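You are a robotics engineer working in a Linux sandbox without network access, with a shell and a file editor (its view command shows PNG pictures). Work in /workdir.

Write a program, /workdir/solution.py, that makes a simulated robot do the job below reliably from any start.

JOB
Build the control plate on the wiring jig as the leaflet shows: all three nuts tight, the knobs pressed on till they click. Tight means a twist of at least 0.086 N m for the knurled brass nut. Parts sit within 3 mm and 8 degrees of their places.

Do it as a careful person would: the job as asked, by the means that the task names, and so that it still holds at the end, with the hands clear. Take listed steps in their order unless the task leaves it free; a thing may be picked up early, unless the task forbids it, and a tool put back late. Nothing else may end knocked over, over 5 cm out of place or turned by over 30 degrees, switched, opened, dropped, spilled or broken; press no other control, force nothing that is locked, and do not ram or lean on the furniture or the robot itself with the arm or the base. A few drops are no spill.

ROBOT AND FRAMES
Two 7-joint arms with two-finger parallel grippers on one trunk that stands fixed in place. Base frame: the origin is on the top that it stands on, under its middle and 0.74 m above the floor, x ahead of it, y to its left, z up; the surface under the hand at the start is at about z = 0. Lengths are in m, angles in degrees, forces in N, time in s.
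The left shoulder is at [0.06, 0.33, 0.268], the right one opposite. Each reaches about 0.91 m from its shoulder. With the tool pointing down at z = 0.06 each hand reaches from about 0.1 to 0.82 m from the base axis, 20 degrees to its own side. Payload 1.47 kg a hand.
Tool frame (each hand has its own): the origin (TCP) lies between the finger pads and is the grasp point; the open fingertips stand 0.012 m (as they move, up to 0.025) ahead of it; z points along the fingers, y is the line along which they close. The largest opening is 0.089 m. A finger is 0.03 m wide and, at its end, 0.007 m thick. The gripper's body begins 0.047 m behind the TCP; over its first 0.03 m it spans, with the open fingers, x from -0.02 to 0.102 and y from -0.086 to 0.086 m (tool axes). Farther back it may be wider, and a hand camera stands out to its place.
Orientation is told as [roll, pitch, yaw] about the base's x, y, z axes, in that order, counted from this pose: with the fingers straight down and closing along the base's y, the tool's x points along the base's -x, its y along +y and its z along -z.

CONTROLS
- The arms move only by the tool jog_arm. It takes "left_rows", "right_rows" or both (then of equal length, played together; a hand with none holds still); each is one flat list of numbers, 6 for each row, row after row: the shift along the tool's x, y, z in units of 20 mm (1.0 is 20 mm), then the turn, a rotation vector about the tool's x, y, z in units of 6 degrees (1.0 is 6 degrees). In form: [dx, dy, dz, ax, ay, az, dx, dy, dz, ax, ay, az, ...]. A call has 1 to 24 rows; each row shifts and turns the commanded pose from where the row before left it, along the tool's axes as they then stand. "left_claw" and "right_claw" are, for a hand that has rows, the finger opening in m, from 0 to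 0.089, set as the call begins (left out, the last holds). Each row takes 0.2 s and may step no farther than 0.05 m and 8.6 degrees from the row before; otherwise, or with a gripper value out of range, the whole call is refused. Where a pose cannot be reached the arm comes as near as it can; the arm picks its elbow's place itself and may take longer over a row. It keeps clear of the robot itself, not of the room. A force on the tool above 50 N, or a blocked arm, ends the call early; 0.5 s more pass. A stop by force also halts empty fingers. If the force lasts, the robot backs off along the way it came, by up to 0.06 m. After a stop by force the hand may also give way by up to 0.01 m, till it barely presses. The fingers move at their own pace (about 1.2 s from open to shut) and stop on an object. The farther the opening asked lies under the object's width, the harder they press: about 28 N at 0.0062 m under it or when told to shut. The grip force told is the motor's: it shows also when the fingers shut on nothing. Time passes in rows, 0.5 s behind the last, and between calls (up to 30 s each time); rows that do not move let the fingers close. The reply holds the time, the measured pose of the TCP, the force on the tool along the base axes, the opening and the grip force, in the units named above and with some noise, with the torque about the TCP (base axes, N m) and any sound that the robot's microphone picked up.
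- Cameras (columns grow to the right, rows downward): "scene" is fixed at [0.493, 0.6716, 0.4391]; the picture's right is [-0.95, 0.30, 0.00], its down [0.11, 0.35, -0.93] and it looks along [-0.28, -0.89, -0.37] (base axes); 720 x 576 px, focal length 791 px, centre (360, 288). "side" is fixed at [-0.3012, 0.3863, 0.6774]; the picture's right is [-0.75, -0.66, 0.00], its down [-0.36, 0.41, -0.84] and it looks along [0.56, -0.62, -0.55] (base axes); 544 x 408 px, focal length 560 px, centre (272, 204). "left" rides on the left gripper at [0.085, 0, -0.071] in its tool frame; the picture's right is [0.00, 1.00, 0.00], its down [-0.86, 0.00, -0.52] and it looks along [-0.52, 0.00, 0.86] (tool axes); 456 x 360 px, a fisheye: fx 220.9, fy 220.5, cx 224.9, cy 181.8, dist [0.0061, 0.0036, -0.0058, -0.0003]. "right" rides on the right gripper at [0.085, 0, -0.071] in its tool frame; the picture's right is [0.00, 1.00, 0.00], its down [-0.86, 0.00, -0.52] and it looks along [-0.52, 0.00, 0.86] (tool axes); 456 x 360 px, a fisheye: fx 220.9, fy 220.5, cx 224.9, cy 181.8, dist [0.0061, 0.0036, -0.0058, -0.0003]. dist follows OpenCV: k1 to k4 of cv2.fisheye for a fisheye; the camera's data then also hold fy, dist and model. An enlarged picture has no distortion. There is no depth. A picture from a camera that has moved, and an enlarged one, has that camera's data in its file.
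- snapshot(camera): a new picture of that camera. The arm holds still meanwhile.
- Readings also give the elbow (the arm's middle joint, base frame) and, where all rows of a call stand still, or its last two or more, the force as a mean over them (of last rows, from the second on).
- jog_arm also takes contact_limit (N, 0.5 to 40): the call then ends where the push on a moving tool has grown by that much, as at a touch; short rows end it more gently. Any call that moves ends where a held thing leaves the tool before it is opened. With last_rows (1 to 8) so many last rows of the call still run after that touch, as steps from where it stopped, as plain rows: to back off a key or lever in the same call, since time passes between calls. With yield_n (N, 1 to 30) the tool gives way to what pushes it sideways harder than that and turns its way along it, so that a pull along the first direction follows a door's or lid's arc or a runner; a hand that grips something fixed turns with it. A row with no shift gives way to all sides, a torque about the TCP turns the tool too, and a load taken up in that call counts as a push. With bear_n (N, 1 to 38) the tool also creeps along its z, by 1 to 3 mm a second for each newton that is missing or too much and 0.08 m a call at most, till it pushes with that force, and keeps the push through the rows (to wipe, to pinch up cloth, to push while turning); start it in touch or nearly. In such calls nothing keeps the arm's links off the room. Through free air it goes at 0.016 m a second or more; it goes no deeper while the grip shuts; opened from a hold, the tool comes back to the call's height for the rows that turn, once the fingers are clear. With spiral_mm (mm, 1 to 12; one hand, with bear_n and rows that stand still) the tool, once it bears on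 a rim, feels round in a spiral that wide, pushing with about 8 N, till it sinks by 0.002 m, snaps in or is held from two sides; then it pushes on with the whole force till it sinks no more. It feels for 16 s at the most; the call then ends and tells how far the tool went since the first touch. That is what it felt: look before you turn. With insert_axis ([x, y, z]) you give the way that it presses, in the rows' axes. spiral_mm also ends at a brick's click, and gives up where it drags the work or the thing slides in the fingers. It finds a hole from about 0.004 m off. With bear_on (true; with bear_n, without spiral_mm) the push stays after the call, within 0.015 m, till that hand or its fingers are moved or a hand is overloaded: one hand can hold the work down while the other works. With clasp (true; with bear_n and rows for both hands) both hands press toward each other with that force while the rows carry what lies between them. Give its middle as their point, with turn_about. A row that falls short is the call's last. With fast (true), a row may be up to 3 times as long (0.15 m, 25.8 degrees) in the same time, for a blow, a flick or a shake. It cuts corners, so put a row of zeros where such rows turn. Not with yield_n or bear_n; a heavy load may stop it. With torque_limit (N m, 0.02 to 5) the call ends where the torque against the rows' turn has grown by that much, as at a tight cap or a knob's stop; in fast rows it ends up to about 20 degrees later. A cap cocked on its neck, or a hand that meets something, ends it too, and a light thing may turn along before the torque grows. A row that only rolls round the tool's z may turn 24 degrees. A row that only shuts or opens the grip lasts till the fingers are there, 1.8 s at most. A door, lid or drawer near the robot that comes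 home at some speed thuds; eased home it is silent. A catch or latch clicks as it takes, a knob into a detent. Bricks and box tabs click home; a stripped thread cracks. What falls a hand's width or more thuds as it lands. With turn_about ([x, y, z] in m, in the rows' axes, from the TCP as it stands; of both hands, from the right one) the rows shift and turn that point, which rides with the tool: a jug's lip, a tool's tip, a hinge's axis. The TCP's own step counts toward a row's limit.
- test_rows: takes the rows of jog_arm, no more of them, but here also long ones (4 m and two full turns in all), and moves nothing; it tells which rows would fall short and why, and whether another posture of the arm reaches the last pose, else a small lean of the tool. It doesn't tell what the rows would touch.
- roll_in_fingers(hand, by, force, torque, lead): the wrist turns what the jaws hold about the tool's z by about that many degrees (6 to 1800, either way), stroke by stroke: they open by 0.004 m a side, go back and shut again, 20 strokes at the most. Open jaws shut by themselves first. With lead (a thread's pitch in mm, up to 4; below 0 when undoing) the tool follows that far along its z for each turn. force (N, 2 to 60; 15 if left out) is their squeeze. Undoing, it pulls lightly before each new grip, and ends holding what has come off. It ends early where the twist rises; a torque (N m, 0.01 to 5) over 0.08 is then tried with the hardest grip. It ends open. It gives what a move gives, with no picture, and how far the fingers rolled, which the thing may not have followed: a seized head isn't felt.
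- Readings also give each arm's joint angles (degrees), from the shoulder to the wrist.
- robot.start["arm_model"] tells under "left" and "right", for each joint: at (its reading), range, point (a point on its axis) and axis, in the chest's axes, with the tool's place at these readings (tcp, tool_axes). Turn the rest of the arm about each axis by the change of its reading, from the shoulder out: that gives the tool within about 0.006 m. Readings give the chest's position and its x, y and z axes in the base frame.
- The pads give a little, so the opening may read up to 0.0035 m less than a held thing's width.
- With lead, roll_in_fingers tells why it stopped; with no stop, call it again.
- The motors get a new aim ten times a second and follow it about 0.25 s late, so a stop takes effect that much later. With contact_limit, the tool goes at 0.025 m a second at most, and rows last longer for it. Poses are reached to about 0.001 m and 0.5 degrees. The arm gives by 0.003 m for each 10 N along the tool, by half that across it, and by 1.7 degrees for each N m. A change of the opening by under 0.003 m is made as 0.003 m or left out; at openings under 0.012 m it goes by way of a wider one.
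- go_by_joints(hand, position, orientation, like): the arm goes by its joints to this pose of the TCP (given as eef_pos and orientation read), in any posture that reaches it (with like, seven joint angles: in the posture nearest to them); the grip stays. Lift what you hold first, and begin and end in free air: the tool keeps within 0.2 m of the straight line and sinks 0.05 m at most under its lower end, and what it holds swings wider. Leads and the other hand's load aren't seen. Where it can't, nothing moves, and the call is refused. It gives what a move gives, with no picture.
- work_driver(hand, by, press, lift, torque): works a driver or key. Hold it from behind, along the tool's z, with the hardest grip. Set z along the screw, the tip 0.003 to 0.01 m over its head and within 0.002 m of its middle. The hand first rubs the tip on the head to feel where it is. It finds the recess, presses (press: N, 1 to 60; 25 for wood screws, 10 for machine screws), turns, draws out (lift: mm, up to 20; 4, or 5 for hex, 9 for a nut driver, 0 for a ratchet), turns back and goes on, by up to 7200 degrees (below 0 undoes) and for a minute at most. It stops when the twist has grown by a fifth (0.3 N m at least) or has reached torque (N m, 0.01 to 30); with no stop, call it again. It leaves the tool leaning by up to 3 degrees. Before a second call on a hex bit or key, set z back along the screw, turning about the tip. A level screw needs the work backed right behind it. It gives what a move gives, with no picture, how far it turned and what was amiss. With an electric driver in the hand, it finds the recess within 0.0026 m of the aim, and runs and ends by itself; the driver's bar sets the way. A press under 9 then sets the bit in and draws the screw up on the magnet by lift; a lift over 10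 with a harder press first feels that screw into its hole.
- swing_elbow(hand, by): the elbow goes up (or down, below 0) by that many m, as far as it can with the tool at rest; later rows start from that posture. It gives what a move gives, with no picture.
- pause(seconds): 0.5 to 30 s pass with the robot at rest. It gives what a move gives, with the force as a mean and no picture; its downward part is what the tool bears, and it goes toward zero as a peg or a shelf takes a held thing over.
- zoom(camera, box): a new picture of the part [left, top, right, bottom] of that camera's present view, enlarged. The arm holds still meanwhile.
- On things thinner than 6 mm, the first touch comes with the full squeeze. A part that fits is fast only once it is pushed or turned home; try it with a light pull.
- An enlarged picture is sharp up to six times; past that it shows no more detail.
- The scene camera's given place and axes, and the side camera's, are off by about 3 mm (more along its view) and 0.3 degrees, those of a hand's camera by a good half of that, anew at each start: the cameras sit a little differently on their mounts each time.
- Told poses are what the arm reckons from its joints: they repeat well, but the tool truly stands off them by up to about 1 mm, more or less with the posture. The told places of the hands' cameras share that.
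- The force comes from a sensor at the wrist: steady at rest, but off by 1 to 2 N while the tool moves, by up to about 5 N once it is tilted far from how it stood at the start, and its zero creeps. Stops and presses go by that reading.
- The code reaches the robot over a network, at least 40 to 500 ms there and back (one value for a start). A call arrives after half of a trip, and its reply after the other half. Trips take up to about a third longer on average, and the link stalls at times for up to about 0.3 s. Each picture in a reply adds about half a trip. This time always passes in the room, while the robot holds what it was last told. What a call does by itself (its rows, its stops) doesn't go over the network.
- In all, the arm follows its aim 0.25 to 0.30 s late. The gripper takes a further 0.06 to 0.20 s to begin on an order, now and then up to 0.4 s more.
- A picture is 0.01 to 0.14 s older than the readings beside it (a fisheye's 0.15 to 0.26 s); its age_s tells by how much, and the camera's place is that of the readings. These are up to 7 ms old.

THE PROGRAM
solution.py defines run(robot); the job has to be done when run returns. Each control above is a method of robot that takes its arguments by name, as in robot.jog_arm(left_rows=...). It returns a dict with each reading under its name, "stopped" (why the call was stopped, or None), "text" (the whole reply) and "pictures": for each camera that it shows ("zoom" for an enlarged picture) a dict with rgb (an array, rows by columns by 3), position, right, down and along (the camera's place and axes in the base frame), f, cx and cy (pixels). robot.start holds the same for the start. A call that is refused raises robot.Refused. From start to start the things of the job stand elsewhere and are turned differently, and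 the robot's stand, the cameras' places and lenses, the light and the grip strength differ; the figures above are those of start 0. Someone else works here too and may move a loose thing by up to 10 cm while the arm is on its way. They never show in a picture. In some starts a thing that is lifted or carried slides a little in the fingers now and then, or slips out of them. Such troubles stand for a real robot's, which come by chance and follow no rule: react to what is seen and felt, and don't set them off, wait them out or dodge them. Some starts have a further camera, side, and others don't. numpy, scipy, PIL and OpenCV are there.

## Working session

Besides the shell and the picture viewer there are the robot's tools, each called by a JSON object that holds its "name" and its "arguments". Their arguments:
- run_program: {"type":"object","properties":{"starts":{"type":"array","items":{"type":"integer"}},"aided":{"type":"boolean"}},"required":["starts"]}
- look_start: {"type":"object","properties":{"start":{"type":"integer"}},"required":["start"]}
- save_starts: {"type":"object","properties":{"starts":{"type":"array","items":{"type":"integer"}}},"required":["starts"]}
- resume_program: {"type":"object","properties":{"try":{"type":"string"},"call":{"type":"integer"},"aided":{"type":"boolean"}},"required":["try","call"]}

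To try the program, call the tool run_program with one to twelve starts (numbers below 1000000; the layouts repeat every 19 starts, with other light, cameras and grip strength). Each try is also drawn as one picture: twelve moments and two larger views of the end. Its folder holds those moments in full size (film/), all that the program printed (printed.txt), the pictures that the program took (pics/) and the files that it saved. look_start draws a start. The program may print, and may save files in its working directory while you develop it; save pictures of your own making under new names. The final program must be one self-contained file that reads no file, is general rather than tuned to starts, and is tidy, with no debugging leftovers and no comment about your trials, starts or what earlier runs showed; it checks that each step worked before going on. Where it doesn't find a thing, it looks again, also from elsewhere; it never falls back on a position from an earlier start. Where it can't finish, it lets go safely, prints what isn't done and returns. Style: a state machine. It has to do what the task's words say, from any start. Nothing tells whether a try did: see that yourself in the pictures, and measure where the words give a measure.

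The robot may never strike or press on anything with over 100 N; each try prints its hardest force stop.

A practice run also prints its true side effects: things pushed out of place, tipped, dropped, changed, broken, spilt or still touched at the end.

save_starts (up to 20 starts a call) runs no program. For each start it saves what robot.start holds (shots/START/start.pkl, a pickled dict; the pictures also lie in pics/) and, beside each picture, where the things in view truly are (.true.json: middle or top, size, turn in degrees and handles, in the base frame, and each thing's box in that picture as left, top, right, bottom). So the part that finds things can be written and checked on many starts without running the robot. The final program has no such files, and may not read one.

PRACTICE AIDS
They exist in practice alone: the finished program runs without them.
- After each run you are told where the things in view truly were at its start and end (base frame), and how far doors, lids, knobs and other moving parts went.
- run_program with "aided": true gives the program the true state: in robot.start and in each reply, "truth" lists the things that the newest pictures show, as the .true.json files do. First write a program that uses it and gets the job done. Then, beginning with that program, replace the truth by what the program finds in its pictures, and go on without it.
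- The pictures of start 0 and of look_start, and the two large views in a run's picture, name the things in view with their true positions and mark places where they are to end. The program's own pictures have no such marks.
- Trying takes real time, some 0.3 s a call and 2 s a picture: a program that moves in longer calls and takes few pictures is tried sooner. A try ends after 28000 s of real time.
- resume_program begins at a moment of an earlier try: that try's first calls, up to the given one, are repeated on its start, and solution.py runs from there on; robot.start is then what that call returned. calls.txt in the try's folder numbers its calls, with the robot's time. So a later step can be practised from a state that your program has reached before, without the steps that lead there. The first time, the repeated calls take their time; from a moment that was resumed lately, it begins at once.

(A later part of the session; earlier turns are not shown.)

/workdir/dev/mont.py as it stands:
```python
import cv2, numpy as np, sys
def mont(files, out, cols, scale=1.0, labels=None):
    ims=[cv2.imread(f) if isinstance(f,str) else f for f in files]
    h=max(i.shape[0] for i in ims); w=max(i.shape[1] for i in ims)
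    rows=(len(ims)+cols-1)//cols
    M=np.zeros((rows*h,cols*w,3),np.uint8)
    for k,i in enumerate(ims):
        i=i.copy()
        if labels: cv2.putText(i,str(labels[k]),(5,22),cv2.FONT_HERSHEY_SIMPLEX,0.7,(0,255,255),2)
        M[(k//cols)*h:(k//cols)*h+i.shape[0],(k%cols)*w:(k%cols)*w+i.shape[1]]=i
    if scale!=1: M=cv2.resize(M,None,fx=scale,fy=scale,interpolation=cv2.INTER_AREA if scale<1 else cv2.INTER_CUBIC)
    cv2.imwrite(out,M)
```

```bash
cd /workdir; cat src/70_job.py
```

```text
# ------------------------------------------------------------------ the job

TIGHT = 0.13                    # N m; the job asks for 0.086 at least
PATIENCE = 8                    # how many troubles are put up with


class Job:
    """The state machine: each state is a method that returns the next one, or None at the end."""

    def __init__(self, robot):
        readings = dict(robot.start)
        self.robot = robot
        self.left, self.right = Arm(robot, "left", readings), Arm(robot, "right", readings)
        self.arm, self.bench = self.left, Bench()       # the other arm is parked
        self.thing = self.grasp = self.held = self.slot = self.last_survey = None
        self.tight, self.clicked = set(), set()
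        self.surveys = self.troubles = 0
        self.calibrated = self.straight = False

    def run(self):
        state = self.prepare
        while state is not None:
            try:
                log(f"--- {state.__name__} t={self.left.readings['clock']:.0f}") #D
                state = state()
            except (Trouble, self.robot.Refused) as trouble:
                print(f"Trouble in {state.__name__}: {trouble}")
                log(f"TROUBLE in {state.__name__}: {trouble}") #D
                self.troubles += 1
                state = self.recover if self.troubles < PATIENCE else self.give_up if state != self.give_up else None
        print("Not done: " + "; ".join(self.missing()) if self.missing() else "The control plate is built.")

    def missing(self):
        fitted = self.bench.fitted
        counts = (("pots not in the jig", 3 - len(fitted["pot"])), ("plate not on the pots", 1 - len(fitted["plate"])),
                  ("nuts not tight", 3 - len(self.tight)), ("knobs not clicked", 3 - len(self.clicked)))
        return [f"{count} {what}" for what, count in counts if count]

    # Helpers that the states share.

    def go(self, goal, *then):
        """Takes the working hand over everything to the goal."""
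        way = find_way(self.arm, self.bench, goal, *then)
        if way is None:
            raise Trouble(f"the {self.arm.name} hand has no way to {goal.p.round()}")
        self.arm.move(*way)

    def change_arms(self):
        arm = self.arm
        self.go(hub_pose(arm, 250, arm.winding(arm.pose)))
        park(arm)
        self.arm = self.right if arm is self.left else self.left
        self.arm.move(aside(self.arm), hub_pose(self.arm, 250, 180), opening=0)

    def over_slot(self, height, yaw):
        self.go(Pose(at_height(self.bench.pocket(self.slot, 0), height), yaw))

    def check_hold(self):
        if not self.arm.squeezing or abs(self.arm.opening - KINDS[self.thing.kind].width) > 3:
            raise Trouble(f"the fingers do not hold the {self.thing.kind}: they are {self.arm.opening:.1f} mm apart")

    def let_go(self):
        """Opens the fingers a little and lifts them off the part."""
        self.held = None
        self.arm.grip(KINDS[self.thing.kind].width + 9)
        self.arm.rise(20)

    def see_held(self, also):
        """Looks how the part sits in the fingers; the picture takes in these points as well.

        Returns the picture and the part, or None for a part that has slid too far to be fitted as it is.
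        """
        arm, kind = self.arm, KINDS[self.thing.kind]
        picture = arm.look(np.r_[arm.in_room(self.held).point(corners(*kind.extent)), also])
        self.check_hold()
        expected = arm.in_room(self.held)
        body, score = find_in_hand(picture, expected, kind)
        log(f"held {arm.in_hand(body).p} moved {(body.p - expected.p) @ arm.R} lean {body.lean:.1f} yaw {body.yaw:.1f} s{score:.2f}") #D
        show(picture, "held", body) #D
        if score < 0.4:
            return picture, None
        self.held = arm.in_hand(body)
        leeway = 1 + 0.4 * self.thing.regrips
        slid = kind.shape is not PLATE and abs((body.p - expected.p) @ arm.R[:, 0]) > 1.8 * leeway
        return picture, None if slid or body.lean > 3.5 * leeway else body

    def lower(self, pose, start, end, seat, force, spiral):
        """Lowers the held part along the pose's upright line, from one height of its bottom to another.

        Where it is held up above the height of its seat, it feels around for the hole.  Returns the height reached.
        """
        arm = self.arm
        arm.settle(pose.shifted((start - (pose.p + pose.R @ self.held.p)[2]) * UP))
        touched = arm.feel((end - start) * UP)
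        log(f"  lowered to {arm.in_room(self.held).p[2]:.1f} touch {touched} off {(arm.p - pose.p)[:2]}") #D
        if touched and arm.in_room(self.held).p[2] > seat:
            arm.bear(force, spiral_mm=spiral)
            log(f"  spiral to {arm.in_room(self.held).p[2]:.1f} off {(arm.p - pose.p)[:2]} {arm.readings['stopped']}") #D
        return arm.in_room(self.held).p[2]

    def centre(self, kind, slot):
        """Shuts the fingers on a fitted pot or the plate right at its place, which slides it there."""
        arm, width = self.arm, KINDS[kind].width
        tips = PLATE_DOWN + (1.5 if kind == "pot" else -1.5)
        pose = Pose(at_height(self.bench.jig.point([0.2, PITCH * slot, 0]), tips + tip_ahead(width)), self.bench.jig.yaw - 90)
        self.go(pose.at_height(TRAVEL_HEIGHT))
        arm.move(pose.shifted(26 * UP), opening=width + 16)
        arm.feel(-18 * UP)
        arm.settle(pose.shifted(8 * UP))
        if not arm.feel(-8 * UP):
            arm.grip(width - 3)
            arm.settle(pose)
            arm.grip(width + 9)
        arm.rise(25)

    def seated(self, kind, slot):
        """Looks from above whether a part of this kind sits at its place, and notes that down."""
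        arm, bench = self.arm, self.bench
        yaw = bench.jig.yaw - 90 if kind == "plate" else arm.pose.yaw
        self.go(Pose(at_height(bench.pocket(slot, 0), TRAVEL_HEIGHT), yaw))
        if kind == "plate":
            arm.grip(60)
        picture = arm.look(bench.place(kind, slot).point(1.15 * corners(*KINDS[kind].extent)))
        body = bench.find_seated(kind, slot, picture)
        bench.fitted[kind].pop(slot, None)
        if body is not None:
            bench.fitted[kind][slot] = body
        return body is not None

    def true_up(self, kind, slot):
        """Sees to it that a pot, or the plate with its pots, has not crept toward the pockets' slots."""
        bench = self.bench
        for attempt in range(4):
            if not self.seated(kind, slot):
                raise Trouble(f"the {kind} is not at its place")
            body, place = bench.fitted[kind][slot], bench.place(kind, slot)
            ends = (-PITCH, PITCH) if kind == "plate" else (0,)
            if attempt == 3 or max(apart(body.point([0, y, 0]), place.point([0, y, 0])) for y in ends) < 1.1 + 0.3 * attempt:
                return
            self.centre(kind, slot)

    # The states.

    def prepare(self):
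        park(self.right)
        return self.survey

    def survey(self):
        """Photographs the table patch by patch; every other time, from other places."""
        if self.arm is not self.left:
            self.change_arms()
        arm, tiles = self.arm, []
        self.surveys += 1
        for middle, pose in survey_poses(self.surveys % 2 == 0):
            if not tiles and self.bench.jig is not None:
                self.go(hub_pose(arm, 250, 50))
            arm.move(pose, opening=0)
            tiles.append((middle, arm.look(middle + corners(TILE, TILE, 0, 20))))
        self.last_survey = Survey(tiles)
        return self.take_stock if self.calibrated else self.calibrate

    def calibrate(self):
        """Finds the jig and, by looking at it from all sides, how the left camera sits on its mount."""
        arm, pictures = self.arm, []
        jig, score = self.last_survey.flat_shape(JIG, JIG_TOP, range(160, 201, 2))
        if score < 0.55:
            raise Trouble("the jig is not in sight")
        self.bench.jig = jig
        heading = bearing(jig.p - arm.shoulder)
        for winding, height in ((55, 200), (55, 85), (145, 85), (235, 85), (325, 85), (145, 200)):
            arm.move(Pose(at_height(jig.p, height), heading + winding), opening=89)
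            pictures.append(arm.look(jig.point(corners(30, 70 if height < 100 else 105, 0, 0))))
        jig = fit(pictures, jig, [3, 3, 0.5, 0.1, 0.1, 2], reach=5, mount_doubt=np.array([2, 2, 2, 0.2, 0.2, 0.2]))
        log(f"jig {jig.p} {jig.yaw:.1f} s{score:.2f}", [round(picture.support(jig), 2) for picture in pictures], arm.mount[:3], np.degrees(arm.mount[3:])) #D
        if np.median([picture.support(jig) for picture in pictures]) < 0.45:
            arm.mount = np.zeros(6)
            raise Trouble("the pictures of the jig do not agree")
        self.bench.jig, self.calibrated = jig, True
        return self.take_stock

    def take_stock(self):
        self.bench.take_in(self.last_survey)
        log_bench(self.bench) #D
        return self.choose

    def choose(self):
        """Takes up the next step in the leaflet's order."""
        bench = self.bench
        kind = bench.due()
        unfinished = [(self.tighten, slot) for slot in bench.fitted["nut"] if slot not in self.tight]
        unfinished += [(self.press, slot) for slot in bench.fitted["knob"] if slot not in self.clicked]
        if self.arm is not self.left:
            self.change_arms()
        if unfinished:
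            state, self.slot = unfinished[0]
            return state
        if kind in ("knob", None) and not self.straight:
            return self.straighten
        if kind is None:
            return self.retire
        self.slot = next(slot for slot in SLOTS if slot not in bench.fitted[kind])
        self.thing = bench.next_part(kind)
        if self.thing is None:
            raise Trouble(f"no {kind} is in sight")
        return self.approach

    def approach(self):
        """Brings a hand over the part, and looks again till the planned grasp holds good."""
        bench = self.bench
        for attempt in range(5):
            self.grasp, way = choose_grasp(self.thing, self.arm, bench)
            if way is None and self.arm is self.left and self.thing.kind != "plate":
                self.change_arms()
                self.grasp, way = choose_grasp(self.thing, self.arm, bench)
            if way is None:
                self.thing.spoilt.clear()
                raise Trouble(f"there is no way to take the {self.thing.kind} at {self.thing.middle.round()}")
            log(f"grasp {self.arm.name} {self.thing.kind} {self.grasp.pose.p} yaw {self.grasp.pose.yaw:.0f} tilt {self.grasp.pose.tilt} open {self.grasp.opening} cost {self.grasp.cost:.1f}") #D
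            if attempt and np.linalg.norm(self.arm.p - way[-1].p) < 15 and Rotation.from_matrix(self.arm.R.T @ way[-1].R).magnitude() < 0.3:
                return self.take
            self.arm.move(*way, opening=self.grasp.opening)
            if not bench.look_again(self.thing, self.arm):
                raise Trouble(f"the {self.thing.kind} is no longer at {self.thing.middle.round()}")
        raise Trouble(f"the looks at the {self.thing.kind} do not agree")

    def take(self):
        """Feels down to the grasp, shuts the fingers and lifts the part."""
        arm, thing, pose = self.arm, self.thing, self.grasp.pose
        lands = thing.kind == "pot" and pose.tilt == 0      # the fingertips come to rest on the pot
        thing.spoilt.append(pose)
        arm.move(pose.shifted(HOVER * UP), opening=self.grasp.opening)
        arm.feel(-(HOVER - 6) * UP, step=4)
        if arm.p[2] < pose.p[2] + 8:
            arm.settle(pose.shifted(6 * UP), within=0.5)
            arm.feel(-(6 + 3 * lands) * UP)
        log(f"at grasp off {arm.p - pose.p}") #D
        if arm.p[2] > pose.p[2] + 2.2:
            raise Trouble(f"the fingers met something {arm.p[2] - pose.p[2]:.0f} mm above the grasp")
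        arm.grip(max(KINDS[thing.kind].width - 10, 0))
        log(f"width {arm.opening:.1f}") #D
        self.check_hold()
        self.held = arm.in_hand(thing.body)
        self.held.p[1] -= self.held.point([0, 0, KINDS[thing.kind].grip_z])[1]
        self.bench.loose.remove(thing)
        arm.move(arm.pose.shifted(12 * UP), step=3)
        ready = arm is self.left and pose.tilt == 0 and thing.posture == "upright" and thing.kind == self.bench.due()
        return getattr(self, f"fit_{thing.kind}") if ready else self.set_down

    def set_down(self):
        """Puts the held part on a free place, from where the left hand can take it well."""
        arm, thing = self.arm, self.thing
        self.check_hold()
        way, floor = choose_place(thing, self.held, self.grasp.then_tilt, arm, self.left, self.bench)
        if way is None:
            raise Trouble(f"there is no place to put the {thing.kind}")
        arm.move(*way)
        touched = arm.feel(-(LANDING + 3) * UP, limit=2.5)
        thing.body, thing.floor, thing.spoilt = comes_to_rest(thing.kind, arm.in_room(self.held), floor), floor, []
        log(f"set down at {arm.in_room(self.held).p} lean {arm.in_room(self.held).lean:.0f} touch {touched}") #D
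        thing.regrips += 1
        self.bench.loose.append(thing)
        self.let_go()
        self.thing = None
        return self.choose

    def fit_pot(self):
        arm, bench = self.arm, self.bench
        pocket = bench.pocket(self.slot, JIG_TOP)
        self.over_slot(88, arm.pose.yaw + bench.jig.yaw - arm.in_room(self.held).yaw)
        picture, pot = self.see_held(pocket + corners(24, 24, 0, 0))
        if pot is None:
            return self.set_down
        jig = fit([picture], bench.jig, [1, 1, 0, 0, 0, 0.2], others=[pot] + bench.built())
        pose = Pose.placing(self.held.p, pocket + jig.p - bench.jig.p, arm.pose.yaw + wrap(jig.yaw - pot.yaw))
        if self.lower(pose, JIG_TOP + 3, POCKET_FLOOR - 4, seat=POCKET_FLOOR + 2.5, force=8, spiral=3) > POCKET_FLOOR + 3:
            raise Trouble("the pot does not go into its pocket")
        self.let_go()
        self.true_up("pot", self.slot)
        return self.choose

    def fit_plate(self):
        arm, bench = self.arm, self.bench
        self.over_slot(84, bench.jig.yaw - 90)
        _, plate = self.see_held(bench.jig.point(corners(20, 60, 0, 0)))
        if plate is None:
            return self.set_down
        stems = np.array([bench.fitted["pot"][slot].point([0, 0, BUSHING_TOP]) for slot in (-1, 0, 1)])
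        yaw = arm.pose.yaw + wrap(bearing(stems[2] - stems[0]) - 90 - plate.yaw, 180)
        pose = Pose.placing(self.held.p, stems.mean(0), yaw)
        if (self.lower(pose, 52, 40, seat=43, force=4, spiral=3) > 43
                or self.lower(pose, 40, PLATE_DOWN - 4, seat=PLATE_DOWN + 2.5, force=4, spiral=2) > PLATE_DOWN + 3):
            raise Trouble("the plate does not go down over the pots")
        self.let_go()
        self.true_up("plate", 0)
        return self.choose

    def fit_nut(self):
        """Once the nut is over the shaft it may catch on the thread, so it is never lifted from there."""
        arm, bench = self.arm, self.bench
        self.over_slot(86, rolling_yaw(bench))
        picture, nut = self.see_held(bench.pocket(self.slot, 0) + corners(12, 12, 28, 48))
        if nut is None:
            return self.set_down
        stem = bench.find_stem(STEM, self.slot, picture, [nut])
        pose = Pose.placing(self.held.p, stem.p, arm.pose.yaw)
        arm.settle(pose.shifted((51 - stem.p[2]) * UP))
        if arm.feel(-10 * UP):
            raise Trouble("the nut does not pass over the shaft")
        bench.fitted["nut"][self.slot] = Body(NUT, at_height(stem.p, NUT_LANDED))
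        self.lower(pose, 41, NUT_LANDED - 4, seat=NUT_LANDED + 1.2, force=4, spiral=2)
        centred, self.held = np.hypot(*self.held.p[:2]) < 1.5, None
        return self.roll if centred else self.tighten

    def tighten(self):
        """Takes hold anew of a nut that is on its thread."""
        arm, bench = self.arm, self.bench
        arm.grip(26)
        self.over_slot(TRAVEL_HEIGHT, rolling_yaw(bench))
        if not self.seated("nut", self.slot):
            raise Trouble("the nut is not on its thread")
        nut = bench.fitted["nut"][self.slot]
        pose = Pose(nut.p + (TIP + 1.2) * UP, arm.pose.yaw)
        arm.settle(pose.shifted(8 * UP))
        arm.feel(-8 * UP)
        return self.roll

    def roll(self):
        """Runs the nut down its thread till the twist has risen, twice over."""
        arm, stops = self.arm, 0
        for _ in range(5):
            reply = arm.call("roll_in_fingers", hand=arm.name, by=90 if stops else 1800, force=15, torque=TIGHT, lead=0.8)
            arm.resync()
            log(f"rolled {reply.get('fingers rolled')} at {arm.p - self.bench.pocket(self.slot, 0)} yaw {arm.pose.yaw:.0f} {reply['stopped']}") #D
            stops += "rose to the torque" in (reply["stopped"] or "")
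            if stops == 2 or (reply["stopped"] and not stops):
                break
        arm.rise(20)
        if not (self.seated("nut", self.slot) and stops == 2 and self.bench.fitted["nut"][self.slot].p[2] < NUT_DOWN + 2):
            raise Trouble("the nut did not come tight")
        self.tight.add(self.slot)
        return self.choose

    def straighten(self):
        self.true_up("plate", 0)
        self.straight = True
        return self.choose

    def fit_knob(self):
        arm, bench = self.arm, self.bench
        self.over_slot(96, bench.jig.yaw - 90)
        picture, knob = self.see_held(bench.pocket(self.slot, 0) + corners(12, 12, 28, 48))
        if knob is None:
            return self.set_down
        stem = bench.find_stem(STEM_WITH_NUT, self.slot, picture, [knob])
        arm.heard.clear()
        if self.lower(Pose.placing(self.held.p, stem.p, arm.pose.yaw), 51, KNOB_DOWN - 3, seat=42, force=5, spiral=2.5) > 43.5:
            raise Trouble("the knob does not go onto the shaft")
        self.let_go()
        if not self.seated("knob", self.slot):
            raise Trouble("the knob is not on the shaft")
        return self.choose

    def press(self):
        """Presses the knob with the shut fingertips, harder each time, till it clicks."""
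        arm, knob = self.arm, self.bench.fitted["knob"][self.slot]
        pose = Pose(at_height(knob.p, KNOB_LANDED + KNOB_HEIGHT + tip_ahead(0)), self.bench.jig.yaw - 90)
        self.go(pose.shifted(20 * UP))
        arm.move(pose.shifted(6 * UP), opening=0)
        arm.feel(-12 * UP)
        log(f"knob top {arm.p[2] - tip_ahead(0):.1f} {arm.heard}") #D
        for force in (15, 26, 38, 38):
            if any("snap" in sound for sound in arm.heard):
                break
            arm.bear(force, rows=6)
            log(f"  pressed {force} {arm.p[2] - tip_ahead(0):.1f} {arm.read('force')} {arm.heard}") #D
        snapped = any("snap" in sound for sound in arm.heard)
        arm.rise(25)
        if not (self.seated("knob", self.slot) and snapped):
            raise Trouble("the knob did not click")
        self.clicked.add(self.slot)
        self.straight = len(self.clicked) < 3
        return self.choose

    def retire(self):
        self.go(hub_pose(self.arm, 250, 120))

    def recover(self):
        """Gets the hand free, sees whether the part has reached its place anyhow, and looks at the table anew."""
        arm = self.arm
        arm.resync()
        if self.thing is not None and self.thing.kind == "nut" and self.slot in self.bench.fitted["nut"]:
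            self.held = None
        if self.held is not None and arm.squeezing:
            arm.rise(max(0, 85 - arm.p[2]))
            return self.set_down
        self.held = None
        if arm.squeezing:
            arm.grip(arm.opening + 8)
        arm.rise(max(0, TRAVEL_HEIGHT - arm.p[2]))
        if self.calibrated and arm is self.left:
            for kind, slot in self.bench.doubtful():
                self.seated(kind, slot)
        return self.survey

    def give_up(self):
        """Lays down what the hand holds, right where it is, and lifts the hand clear."""
        arm = self.arm
        arm.resync()
        if arm.squeezing:
            if self.held is not None:
                arm.feel(-arm.p[2] * UP)
            arm.grip(arm.opening + 9)
        arm.rise(100)


def run(robot):
    Job(robot).run()
```

```bash
cd /workdir; ls runs | tail -30; cat dev/lg.py dev/vv.py dev/off.py dev/tab.py
```

```text
009_start0
010_start0
011_start0
012_start0
013_start0
014_start0
015_start0
016_start0
017_start0
018_start1
018_start11
018_start12
018_start13
018_start15
018_start2
018_start3
018_start4
018_start6
018_start9
019_start1
019_start12
020_start0
020_start5
021_start0
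022_start0
022_start1
022_start12
022_start15
022_start5
022_start9
"""lg.py RUN from_t to_t : compact log"""
import sys,glob,re
f=glob.glob(f'/workdir/runs/{sys.argv[1]}/log.txt')[0]; a=float(sys.argv[2]); b=float(sys.argv[3]) if len(sys.argv)>3 else 1e9
t=0; out=[]
for l in open(f):
    l=re.sub(r'\s+',' ',l.strip()).replace('[ ','[').replace(' ]',']')
    m=re.match(r'--- (\w+) t=(\d+)',l)
    if m: t=int(m[2]); l=f'<{m[1]} {t}>'
    if not a<=t<=b or l.startswith(('<choose','boards')): continue
    if l.startswith('[v') and out: out[-1]+=' '+l
    elif out and out[-1].endswith('>'): out[-1]+=' '+l
    else: out.append(l)
print('\n'.join(x[:230] for x in out))
"""vv.py RUN ids... [-cN] [-sF] : montage of a run's overlays -> view/m1.png"""
import sys,glob,cv2,numpy as np
run=glob.glob(f'/workdir/runs/{sys.argv[1]}*')[0]; cols=3; sc=1.0; ims=[]
for a in sys.argv[2:]:
    if a.startswith('-c'): cols=int(a[2:]); continue
    if a.startswith('-s'): sc=float(a[2:]); continue
    r=run
    if ':' in a: r,a=a.split(':'); r=glob.glob(f'/workdir/runs/{r}')[0]
    f=glob.glob(f'{r}/v{int(a):03d}_*.jpg')[0]; im=cv2.resize(cv2.imread(f),(456,456))
    im=np.clip(255*(im/255.)**0.75,0,255).astype(np.uint8)
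    cv2.putText(im,r.split('/')[-1][4:]+' '+f.split('/')[-1][:-4],(4,18),0,.6,(0,255,255),2); ims.append(im)
while len(ims)%cols: ims.append(ims[0]*0)
im=np.vstack([np.hstack(ims[i:i+cols]) for i in range(0,len(ims),cols)])
cv2.imwrite('/workdir/view/m1.png',cv2.resize(im,None,fx=sc,fy=sc,interpolation=cv2.INTER_AREA))
"""Offline helpers (development only)."""
import sys,json,glob,cv2,numpy as np,types
sys.path.insert(0,'/workdir'); sys.path.insert(0,'/workdir/dev')
from mont import mont
S=types.ModuleType('S'); sys.modules['S']=S
exec(compile(''.join(open(f).read() for f in sorted(glob.glob('/workdir/src/*.py'))),'src','exec'),S.__dict__)
np.set_printoptions(precision=2,suppress=True,linewidth=160)
class FakeArm:
    def __init__(s,opening=89,mount=None): s.opening=opening; s.mount=np.zeros(6) if mount is None else np.array(mount,float); s.name='left'; s.camera_place=np.array([85,0,-69.9]); s.camera_axes=np.array([[0.0, 1.0, 0.0], [-0.8553, 0.0, -0.5183], [-0.5183, 0.0, 0.8553]])
def load(f,arm):
    d=json.load(open(f.replace('.png','.json'))); d['rgb']=cv2.imread(f)[...,::-1].copy(); return S.Picture(d,arm)
def draw(pic,*bodies,others=()):
    im=pic.rgb[...,::-1].copy()
    for b in bodies:
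        P,u,n=pic.outline(b,others)
        for a in u: cv2.circle(im,(int(a[0]*16),int(a[1]*16)),14,(0,255,0),-1,cv2.LINE_AA,4)
    return im
import json,glob,pickle,sys
def truth(s):
    T={}
    for f in glob.glob(f'/workdir/shots/{s}/pics/*.true.json'):
        for t in json.load(open(f))['things']:
            T[(t['name'],tuple(t['centre']))]=t
    return [T[k] for k in sorted(T)]
if __name__=='__main__':
  for s in map(int,sys.argv[1:]):
    T=truth(s)
    print('==',s)
    for n in ['black dome knob','control pot','control plate','knob board','control plate leaflet']:
        print('   ',n[:22].ljust(22),' | '.join(f"{t['centre']} y{t['yaw']:.0f} t{t['tilt']}" for t in T if t['name']==n))
    o=set(t['name'] for t in T)-{'black dome knob','control pot','control plate','knob board','control plate leaflet','knurled brass nut','plate rest','pole piece'}
    if o: print('    other',o)
```

```bash
cd /workdir; for s in 0 1 5 9 12 15; do echo "== $s"; cat runs/022_start$s/printed.txt; done; python3 dev/lg.py 022_start9 0 2000 | head -80
```

```text
== 0
Trouble in take: the left arm was stopped: stopped in row 3 (left hand): the arm was blocked; the commanded pose is now the measured one
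Trouble in survey: the left arm was stopped: it fell short
The control plate is built.
== 1
Trouble in fit_nut: the left arm was stopped: stopped in row 6 (left hand): the held thing left the tool; the commanded pose is now the measured one
Trouble in fit_knob: the knob is not on the shaft
Trouble in fit_knob: the left arm was stopped: it fell short
Trouble in set_down: the left arm was stopped: it fell short
Trouble in fit_knob: the left arm was stopped: it fell short
Trouble in fit_knob: the knob does not go onto the shaft
Trouble in fit_knob: the left arm was stopped: it fell short
Trouble in set_down: the left arm was stopped: it fell short
Not done: 2 knobs not clicked
== 5
Trouble in approach: the pot is no longer at [110. -21.  19.]
Trouble in roll: the nut did not come tight
Trouble in fit_nut: the left arm was stopped: stopped in row 15 (left hand): the held thing left the tool; the commanded pose is now the measured one
Trouble in fit_knob: the knob is not on the shaft
Trouble in press: the knob did not click
Trouble in fit_knob: the left arm was stopped: stopped in row 1 (left hand): the held thing left the tool; the commanded pose is now the measured one
Trouble in approach: the looks at the knob do not agree
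Trouble in approach: the looks at the knob do not agree
Not done: 2 knobs not clicked
== 9
Trouble in approach: the pot is no longer at [  42. -110.   19.]
Trouble in set_down: there is no place to put the pot
Trouble in set_down: there is no place to put the pot
Trouble in set_down: there is no place to put the pot
Trouble in set_down: there is no place to put the pot
Trouble in set_down: there is no place to put the pot
Trouble in set_down: there is no place to put the pot
Trouble in set_down: there is no place to put the pot
Not done: 1 pots not in the jig; 1 plate not on the pots; 3 nuts not tight; 3 knobs not clicked
== 12
Trouble in approach: there is no way to take the knob at [306. -68.   9.]
Trouble in approach: there is no way to take the knob at [307. -68.   9.]
Trouble in approach: there is no way to take the knob at [306. -67.   9.]
Trouble in approach: there is no way to take the knob at [307. -68.   9.]
Trouble in approach: there is no way to take the knob at [306. -68.   9.]
Trouble in approach: there is no way to take the knob at [307. -68.   9.]
Trouble in approach: there is no way to take the knob at [309. -67.   9.]
Trouble in approach: there is no way to take the knob at [307. -68.   9.]
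Not done: 3 knobs not clicked
== 15
Trouble in press: the knob did not click
Trouble in press: the knob did not click
The control plate is built.
<prepare 0> <survey 7> <calibrate 44> jig [303.5 -170. 21.8] 179.9 s0.95 [0.88, 0.9, 0.8, 0.88, 0.89, 0.85] [-1.9 0.8 -3.3] [0. -0. -0.]
<take_stock 75> plate upright [391.1 -138.1 15.2] yaw -8 floor 14.1 s0.91
knob upright [417.6 -442. 23.] yaw 0 floor 14.0 s0.84
knob upright [236.5 -410.2 9.] yaw 0 floor 0.0 s0.77
knob upright [324.8 -282.5 9.] yaw 0 floor 0.0 s0.80
pot upright [375. 75.1 18.6] yaw -56 floor 0.0 s0.73
pot upright [192.7 -284.1 18.6] yaw 116 floor 0.0 s0.72
pot upright [41.6 -109.8 18.6] yaw 161 floor 0.0 s0.69
nut upright [434.3 -381.2 24.] yaw 0 floor 21.0 s0.70
nut upright [385.2 -374.1 24.] yaw 0 floor 21.0 s0.64
nut upright [335.8 -376.8 17.] yaw 0 floor 14.0 s0.64
<approach 75> grasp left pot [188.1 -285.3 44.2] yaw 195 tilt -12 open 19.0 cost 11.5
look pot upright [192.1 -284. 18.6] moved [-0.6 0.1 -0.] yaw 115 floor 0.0 s0.78 [v001]
grasp left pot [187.4 -285.2 44.2] yaw 195 tilt -12 open 19.0 cost 11.2
<take 86> at grasp off [-0.4 -0.6 0.2]
width 8.8
<set_down 101> set down at [179.6 -79.8 0.1] lean 0 touch True
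<approach 111> grasp left pot [179.7 -79.9 38.9] yaw 210 tilt 0 open 19.0 cost 0.3
look pot upright [179.1 -81.7 18.6] moved [-0.6 -1.9 -0.] yaw 41 floor 0.0 s0.80 [v002]
grasp left pot [179.1 -81.7 38.9] yaw 210 tilt 0 open 19.0 cost 0.1
<take 117> at grasp off [0.2 -0.9 0.2]
width 8.8
<fit_pot 128> held [1.4 -0.2 39.] moved [1.2 -0.2 -0.] lean 1.9 yaw 179.4 s0.82 [v003]
lowered to 13.0 touch True off [0.7 -0.4]
seated? pot 0 off [0. -0.5 -0.] lean 0.5 yaw -0.3 s0.80 [v004]
<approach 152> grasp left pot [375. 75.1 38.9] yaw 120 tilt 0 open 19.0 cost 0.3
look pot upright [375.2 75.6 18.6] moved [0.2 0.5 -0.] yaw -57 floor 0.0 s0.83 [v005]
grasp left pot [375.2 75.6 38.9] yaw 120 tilt 0 open 19.0 cost 0.0
<take 159> at grasp off [0.5 -0.3 0.2]
width 8.8
<fit_pot 169> held [0.2 -0.3 39.] moved [0.8 -0.3 -0.] lean 2.7 yaw -179.8 s0.82 [v006]
lowered to 13.1 touch True off [0.5 -0.6]
seated? pot -1 off [-0.5 -0.5 -0.] lean 0.6 yaw 0.6 s0.81 [v007]
<approach 185> grasp left pot [41.6 -109.8 38.9] yaw 75 tilt 0 open 19.0 cost 1.1
look pot upright [51.3 -102.6 18.6] moved [9.7 7.2 -0.] yaw 48 floor 0.0 s0.00 [v008]
TROUBLE in approach: the pot is no longer at [42. -110. 19.]
<recover 190> seated? pot 0 off [-0.3 -0.1 -0.1] lean 0.5 yaw -1.0 s0.81 [v009]
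seated? pot -1 off [-1. -0.1 -0.] lean 0.3 yaw -0.2 s0.82 [v010]
seated? pot 1 off [-0.1 -1.5 0.] lean 0.5 yaw -1.3 s0.29 [v011]
<survey 204> <take_stock 246> plate upright [391.1 -138.1 15.2] yaw -8 floor 14.1 s0.92
knob upright [417.5 -441.8 23.] yaw 0 floor 14.0 s0.85
knob upright [236.6 -410.2 9.] yaw 0 floor 0.0 s0.78
knob upright [325. -282.1 9.] yaw 0 floor 0.0 s0.80
knob lying [408.5 293.7 9.4] yaw -1 floor 0.0 s0.36
pot upright [95. -169.7 18.6] yaw 163 floor 0.0 s0.69
nut upright [435.8 -385.2 17.] yaw 0 floor 14.0 s0.76
nut upright [384.9 -381.1 17.] yaw 0 floor 14.0 s0.85
nut upright [335.6 -376.3 17.] yaw 0 floor 14.0 s0.70
<approach 246> grasp left pot [99.9 -171.1 44.1] yaw 345 tilt 34 open 19.0 cost 13.4
look pot upright [94.8 -170.4 18.6] moved [-0.2 -0.7 -0.] yaw 162 floor 0.0 s0.88 [v012]
grasp left pot [92.4 -174.6 44.2] yaw 60 tilt 12 open 19.0 cost 11.4
look pot upright [94.6 -169.5 18.6] moved [-0.2 0.9 -0.] yaw 163 floor 0.0 s0.81 [v013]
grasp left pot [92.2 -173.6 44.2] yaw 60 tilt 12 open 19.0 cost 11.2
<take 266> at grasp off [0.4 -0.1 -0.7]
width 8.3
<set_down 279> TROUBLE in set_down: there is no place to put the pot
<recover 279> <set_down 285> TROUBLE in set_down: there is no place to put the pot
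<recover 285> <set_down 291> TROUBLE in set_down: there is no place to put the pot
<recover 291> <set_down 296> TROUBLE in set_down: there is no place to put the pot
<recover 296> <set_down 302> TROUBLE in set_down: there is no place to put the pot
<recover 302> <set_down 307> TROUBLE in set_down: there is no place to put the pot
<recover 307> <set_down 313> TROUBLE in set_down: there is no place to put the pot
<give_up 313>
```

```bash
cd /workdir; python3 dev/lg.py 022_start1 780 3000 | head -150
```

```text
<straighten 941> seated? plate 0 off [-1. -1. -0.] lean 0.0 yaw 0.8 s0.67 [v031]
seated? plate 0 off [-0.3 -1. -0.] lean 0.2 yaw 0.4 s0.67 [v032]
<approach 967> grasp left knob [247.2 -135.8 30.] yaw 0 tilt 0 open 28.7 cost 10.6
look knob upright [246.2 -134.7 9.] moved [-1. 1.1 0.] yaw 0 floor 0.0 s0.70 [v033]
grasp left knob [246.2 -134.7 30.] yaw 0 tilt 0 open 28.7 cost 0.0
<take 973> at grasp off [0.3 -0.7 0.1]
width 18.5
<fit_knob 984> held [-0.9 0.3 29.9] moved [-1.1 0.3 0.] lean 0.9 yaw 89.9 s0.69 [v034]
stem [-0.9 -0.7 0.] s0.90 [v035]
lowered to 37.9 touch True off [0.2 0.3]
seated? knob 0 off [-0.3 0.2 0.] lean 0.0 yaw 0.0 s0.58 [v036]
<press 1001> knob top 56.0 []
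pressed 15 54.6 [-2.2 4.2 15.1] ['heard: snap']
seated? knob 0 off [-0.4 -0.4 0.] lean 0.0 yaw 0.0 s0.69 [v037]
<approach 1010> grasp left knob [424.8 51.2 26.9] yaw 105 tilt 60.0 open 28.7 cost 0.0
look knob inverted [427.7 37.5 9.] moved [-1. 0.8 0.] yaw 0 floor 0.0 s0.92 [v038]
grasp left knob [423.9 52. 26.9] yaw 105 tilt 60.0 open 28.7 cost 0.0
<take 1016> at grasp off [-0.1 0.5 0.5]
width 18.5
<set_down 1030> set down at [444.3 133.2 12.5] lean 100 touch True
<approach 1039> grasp left knob [237.1 -282.4 44.] yaw 15 tilt 0 open 28.7 cost 7.0
look knob inverted [225.4 -284.8 23.] moved [-2. 0.2 0.] yaw 0 floor 14.0 s0.63 [v039]
grasp left knob [239.9 -280.9 40.9] yaw 15 tilt 60.0 open 28.7 cost 5.5
look knob upright [227.1 -283.9 23.] moved [1.7 0.9 0.] yaw 0 floor 14.0 s0.73 [v040]
grasp left knob [236.8 -281.3 44.] yaw 15 tilt 0 open 28.7 cost 7.4
look knob upright [228.1 -283.9 23.] moved [0.9 -0. 0.] yaw 0 floor 14.0 s0.61 [v041]
grasp left knob [237.8 -281.3 44.] yaw 15 tilt 0 open 28.7 cost 5.9
<take 1054> at grasp off [0.2 0. -0.3]
width 18.7
<fit_knob 1069> held [10.4 0.4 29.4] moved [-0.2 0.4 0.] lean 0.8 yaw 74.9 s0.69 [v042]
stem [-1.3 -0.6 0.] s0.96 [v043]
lowered to 38.2 touch True off [0.1 0.1]
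seated? knob -1 off [-0.8 0.4 0.] lean 0.0 yaw 0.0 s0.54 [v044]
TROUBLE in fit_knob: the knob is not on the shaft
<recover 1086> seated? knob -1 off [-1.2 0.4 0.] lean 0.0 yaw 0.0 s0.51 [v045]
seated? knob 1 off [0.7 -4.6 -0.] lean 0.0 yaw 0.0 s0.29 [v046]
<survey 1093> <take_stock 1129> knob lying [443.5 139.7 9.4] yaw 120 floor 0.0 s0.83
<approach 1129> grasp left knob [435.9 152.7 27.3] yaw 120 tilt 60.0 open 28.7 cost 0.2
look knob lying [442.3 141.2 9.3] moved [-1.2 1.5 -0.] yaw 121 floor 0.0 s0.83 [v047]
grasp left knob [434.7 154.1 27.3] yaw 121 tilt 60.0 open 28.7 cost 0.0
<take 1139> at grasp off [1.1 -0.9 0.3]
width 18.7
<set_down 1153> set down at [180.9 -82.2 3.7] lean 10 touch True
<approach 1165> grasp left knob [180.2 -80.8 30.] yaw 120 tilt 0 open 28.7 cost 0.0
look knob upright [180.4 -81.3 9.] moved [0.2 -0.4 0.] yaw 0 floor 0.0 s0.66 [v048]
grasp left knob [180.4 -81.3 30.] yaw 120 tilt 0 open 28.7 cost 0.0
<take 1168> at grasp off [0.3 -0.4 -0.3]
width 18.7
<fit_knob 1179> held [-0.6 0.2 29.8] moved [-0. 0.2 -0.] lean 0.9 yaw -29.9 s0.70 [v049]
stem [-1.5 -4.1 0.] s0.53 [v050]
move None [304. -30.9 81.9] [303.6 -29.1 80.8] 4
TROUBLE in fit_knob: the left arm was stopped: it fell short
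<recover 1188> <set_down 1189> move None [176.2 -70.6 37.7] [180.4 -80.4 45.9] 0
TROUBLE in set_down: the left arm was stopped: it fell short
<recover 1194> <set_down 1195> set down at [180. -79.8 -0.8] lean 1 touch True
<approach 1203> grasp left knob [180.1 -79.8 30.] yaw 120 tilt 0 open 28.7 cost 0.0
look knob upright [179.5 -78.9 9.] moved [-0.7 0.9 0.] yaw 0 floor 0.0 s0.66 [v051]
grasp left knob [179.5 -78.9 30.] yaw 120 tilt 0 open 28.7 cost 0.0
<take 1206> at grasp off [0.4 -0.2 0.]
width 18.7
<fit_knob 1219> held [-0.3 0.3 30.1] moved [0.1 0.3 -0.] lean 1.9 yaw -29.9 s0.72 [v052]
stem [-2.6 -3.7 0.] s0.62 [v053]
move None [303.5 -30.2 81.7] [302.6 -28.4 81.1] 4
TROUBLE in fit_knob: the left arm was stopped: it fell short
<recover 1229> <set_down 1230> set down at [180.5 -80.2 -1.3] lean 2 touch True
<approach 1240> grasp left knob [180.7 -80.4 30.] yaw 120 tilt 0 open 28.7 cost 0.0
look knob lying [181.4 -80.3 9.3] moved [0.6 0.1 0.3] yaw -59 floor 0.0 s0.67 [v054]
grasp left knob [181.4 -80.3 30.3] yaw 121 tilt 0 open 28.7 cost 10.0
<take 1242> at grasp off [0.4 0.2 -0.2]
width 18.7
<set_down 1256> set down at [176.2 -72.4 9.3] lean 90 touch True
<approach 1262> grasp left knob [180.7 -80.2 30.3] yaw 120 tilt 0 open 28.7 cost 10.0
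look knob upright [179.4 -78.6 9.] moved [-1.3 1.6 -0.3] yaw 0 floor 0.0 s0.67 [v055]
grasp left knob [179.4 -78.6 30.] yaw 120 tilt 0 open 28.7 cost 0.0
<take 1264> at grasp off [-0.4 -0.3 -0.3]
width 18.7
<fit_knob 1276> held [-0.7 0.3 29.7] moved [-0.6 0.3 0.] lean 1.3 yaw -30.0 s0.70 [v056]
stem [-2.6 -3.4 0.] s0.57 [v057]
lowered to 48.6 touch True off [-0.8 1.2]
spiral to 46.4 off [-0.5 2.3] stopped in row 3 (left hand): it sank and bears again, or is held from two sides; the commanded pose is now the measured one
TROUBLE in fit_knob: the knob does not go onto the shaft
<recover 1301> <set_down 1302> set down at [179.4 -80.6 -2.8] lean 1 touch False
<approach 1311> grasp left knob [179.5 -80.7 30.] yaw 120 tilt 0 open 28.7 cost 0.0
look knob upright [179. -80.7 9.] moved [-0.5 -0. 0.] yaw 0 floor 0.0 s0.67 [v058]
grasp left knob [179. -80.7 30.] yaw 120 tilt 0 open 28.7 cost 0.0
<take 1314> at grasp off [-0.5 -0.3 -0.2]
width 18.0
<fit_knob 1323> held [1.6 0.4 29.9] moved [1.7 0.4 -0.] lean 1.8 yaw -30.0 s0.82 [v059]
stem [-2.5 -3.5 -0.] s0.58 [v060]
move None [303.6 -27.7 81.2] [302.8 -26.3 80.9] 4
TROUBLE in fit_knob: the left arm was stopped: it fell short
<recover 1333> <set_down 1334> move None [174.3 -69.9 37.5] [179.4 -78.2 46.2] 0
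TROUBLE in set_down: the left arm was stopped: it fell short
<give_up 1338>
```

```bash
cd /workdir; ls runs/022_start9 runs/022_start9/film; tail -30 runs/022_start9/calls.txt | cut -c1-250
```

```text
runs/022_start9:
calls.txt
film
film.png
log.txt
pics
printed.txt
solution.py
v001_look.jpg
v002_look.jpg
v003_held.jpg
v004_seat.jpg
v005_look.jpg
v006_held.jpg
v007_seat.jpg
v008_look.jpg
v009_seat.jpg
v010_seat.jpg
v011_seat.jpg
v012_look.jpg
v013_look.jpg

runs/022_start9/film:
00_0s.png
01_19s.png
02_43s.png
03_60s.png
04_84s.png
05_102s.png
06_133s.png
07_157s.png
08_196s.png
09_233s.png
10_288s.png
11_325s.png
319 309.9 s test_rows
320 310.1 s test_rows
321 310.3 s test_rows
322 310.5 s test_rows
323 310.8 s test_rows
324 311.0 s test_rows
325 311.2 s test_rows
326 311.4 s test_rows
327 311.6 s test_rows
328 311.8 s test_rows
329 312.9 s jog_arm
330 314.3 s test_rows
331 314.5 s test_rows
332 314.7 s test_rows
333 314.9 s test_rows
334 315.1 s test_rows
335 315.3 s test_rows
336 315.6 s test_rows
337 315.8 s test_rows
338 316.0 s test_rows
339 316.2 s test_rows
340 316.4 s test_rows
341 316.6 s test_rows
342 316.8 s test_rows
343 317.1 s test_rows
344 317.3 s test_rows
345 317.5 s test_rows
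346 322.1 s jog_arm
347 323.2 s jog_arm
348 325.3 s jog_arm
```

```bash
cd /workdir; python3 dev/vv.py 022_start1 43 44 45 49 50 53 57 59 60 -c3 -s0.9
```

```text
Traceback (most recent call last):
  File "/workdir/dev/vv.py", line 9, in <module>
    f=glob.glob(f'{r}/v{int(a):03d}_*.jpg')[0]; im=cv2.resize(cv2.imread(f),(456,456))
      ~~~~~~~~~~~~~~~~~~~~~~~~~~~~~~~~~~~~~^^^
IndexError: list index out of range
```

View /workdir/view/m1.png

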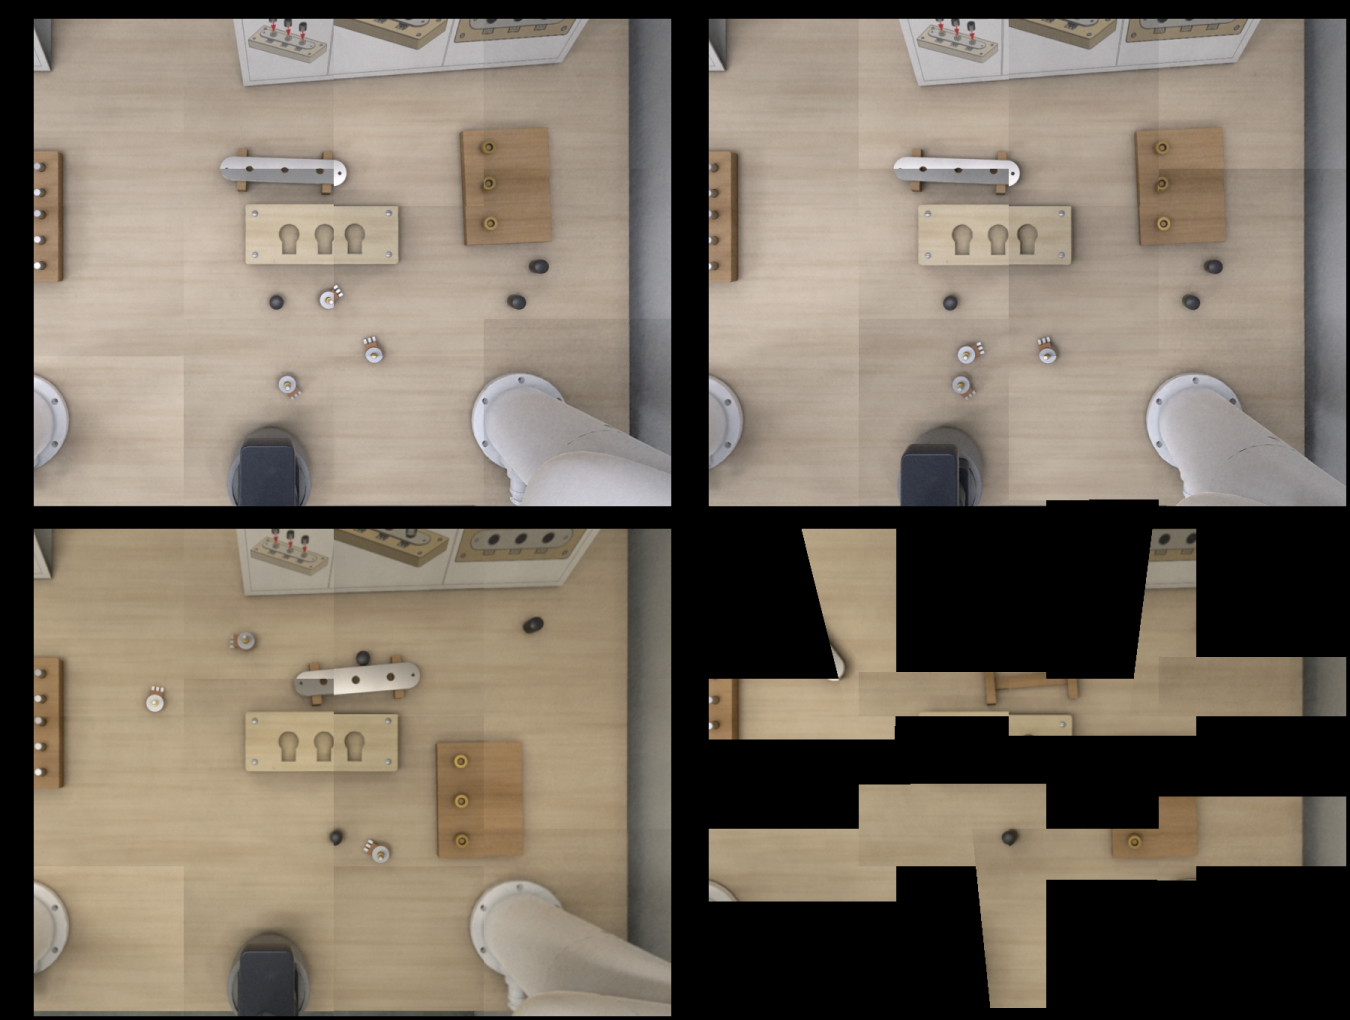

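```bash
cd /workdir; sed -i "s#runs/{sys.argv\[1\]}\*'#runs/{sys.argv[1]}'#" dev/vv.py; python3 dev/vv.py 022_start1 43 44 45 49 50 53 57 59 60 -c3 -s0.9
```

```text
(no output)
```

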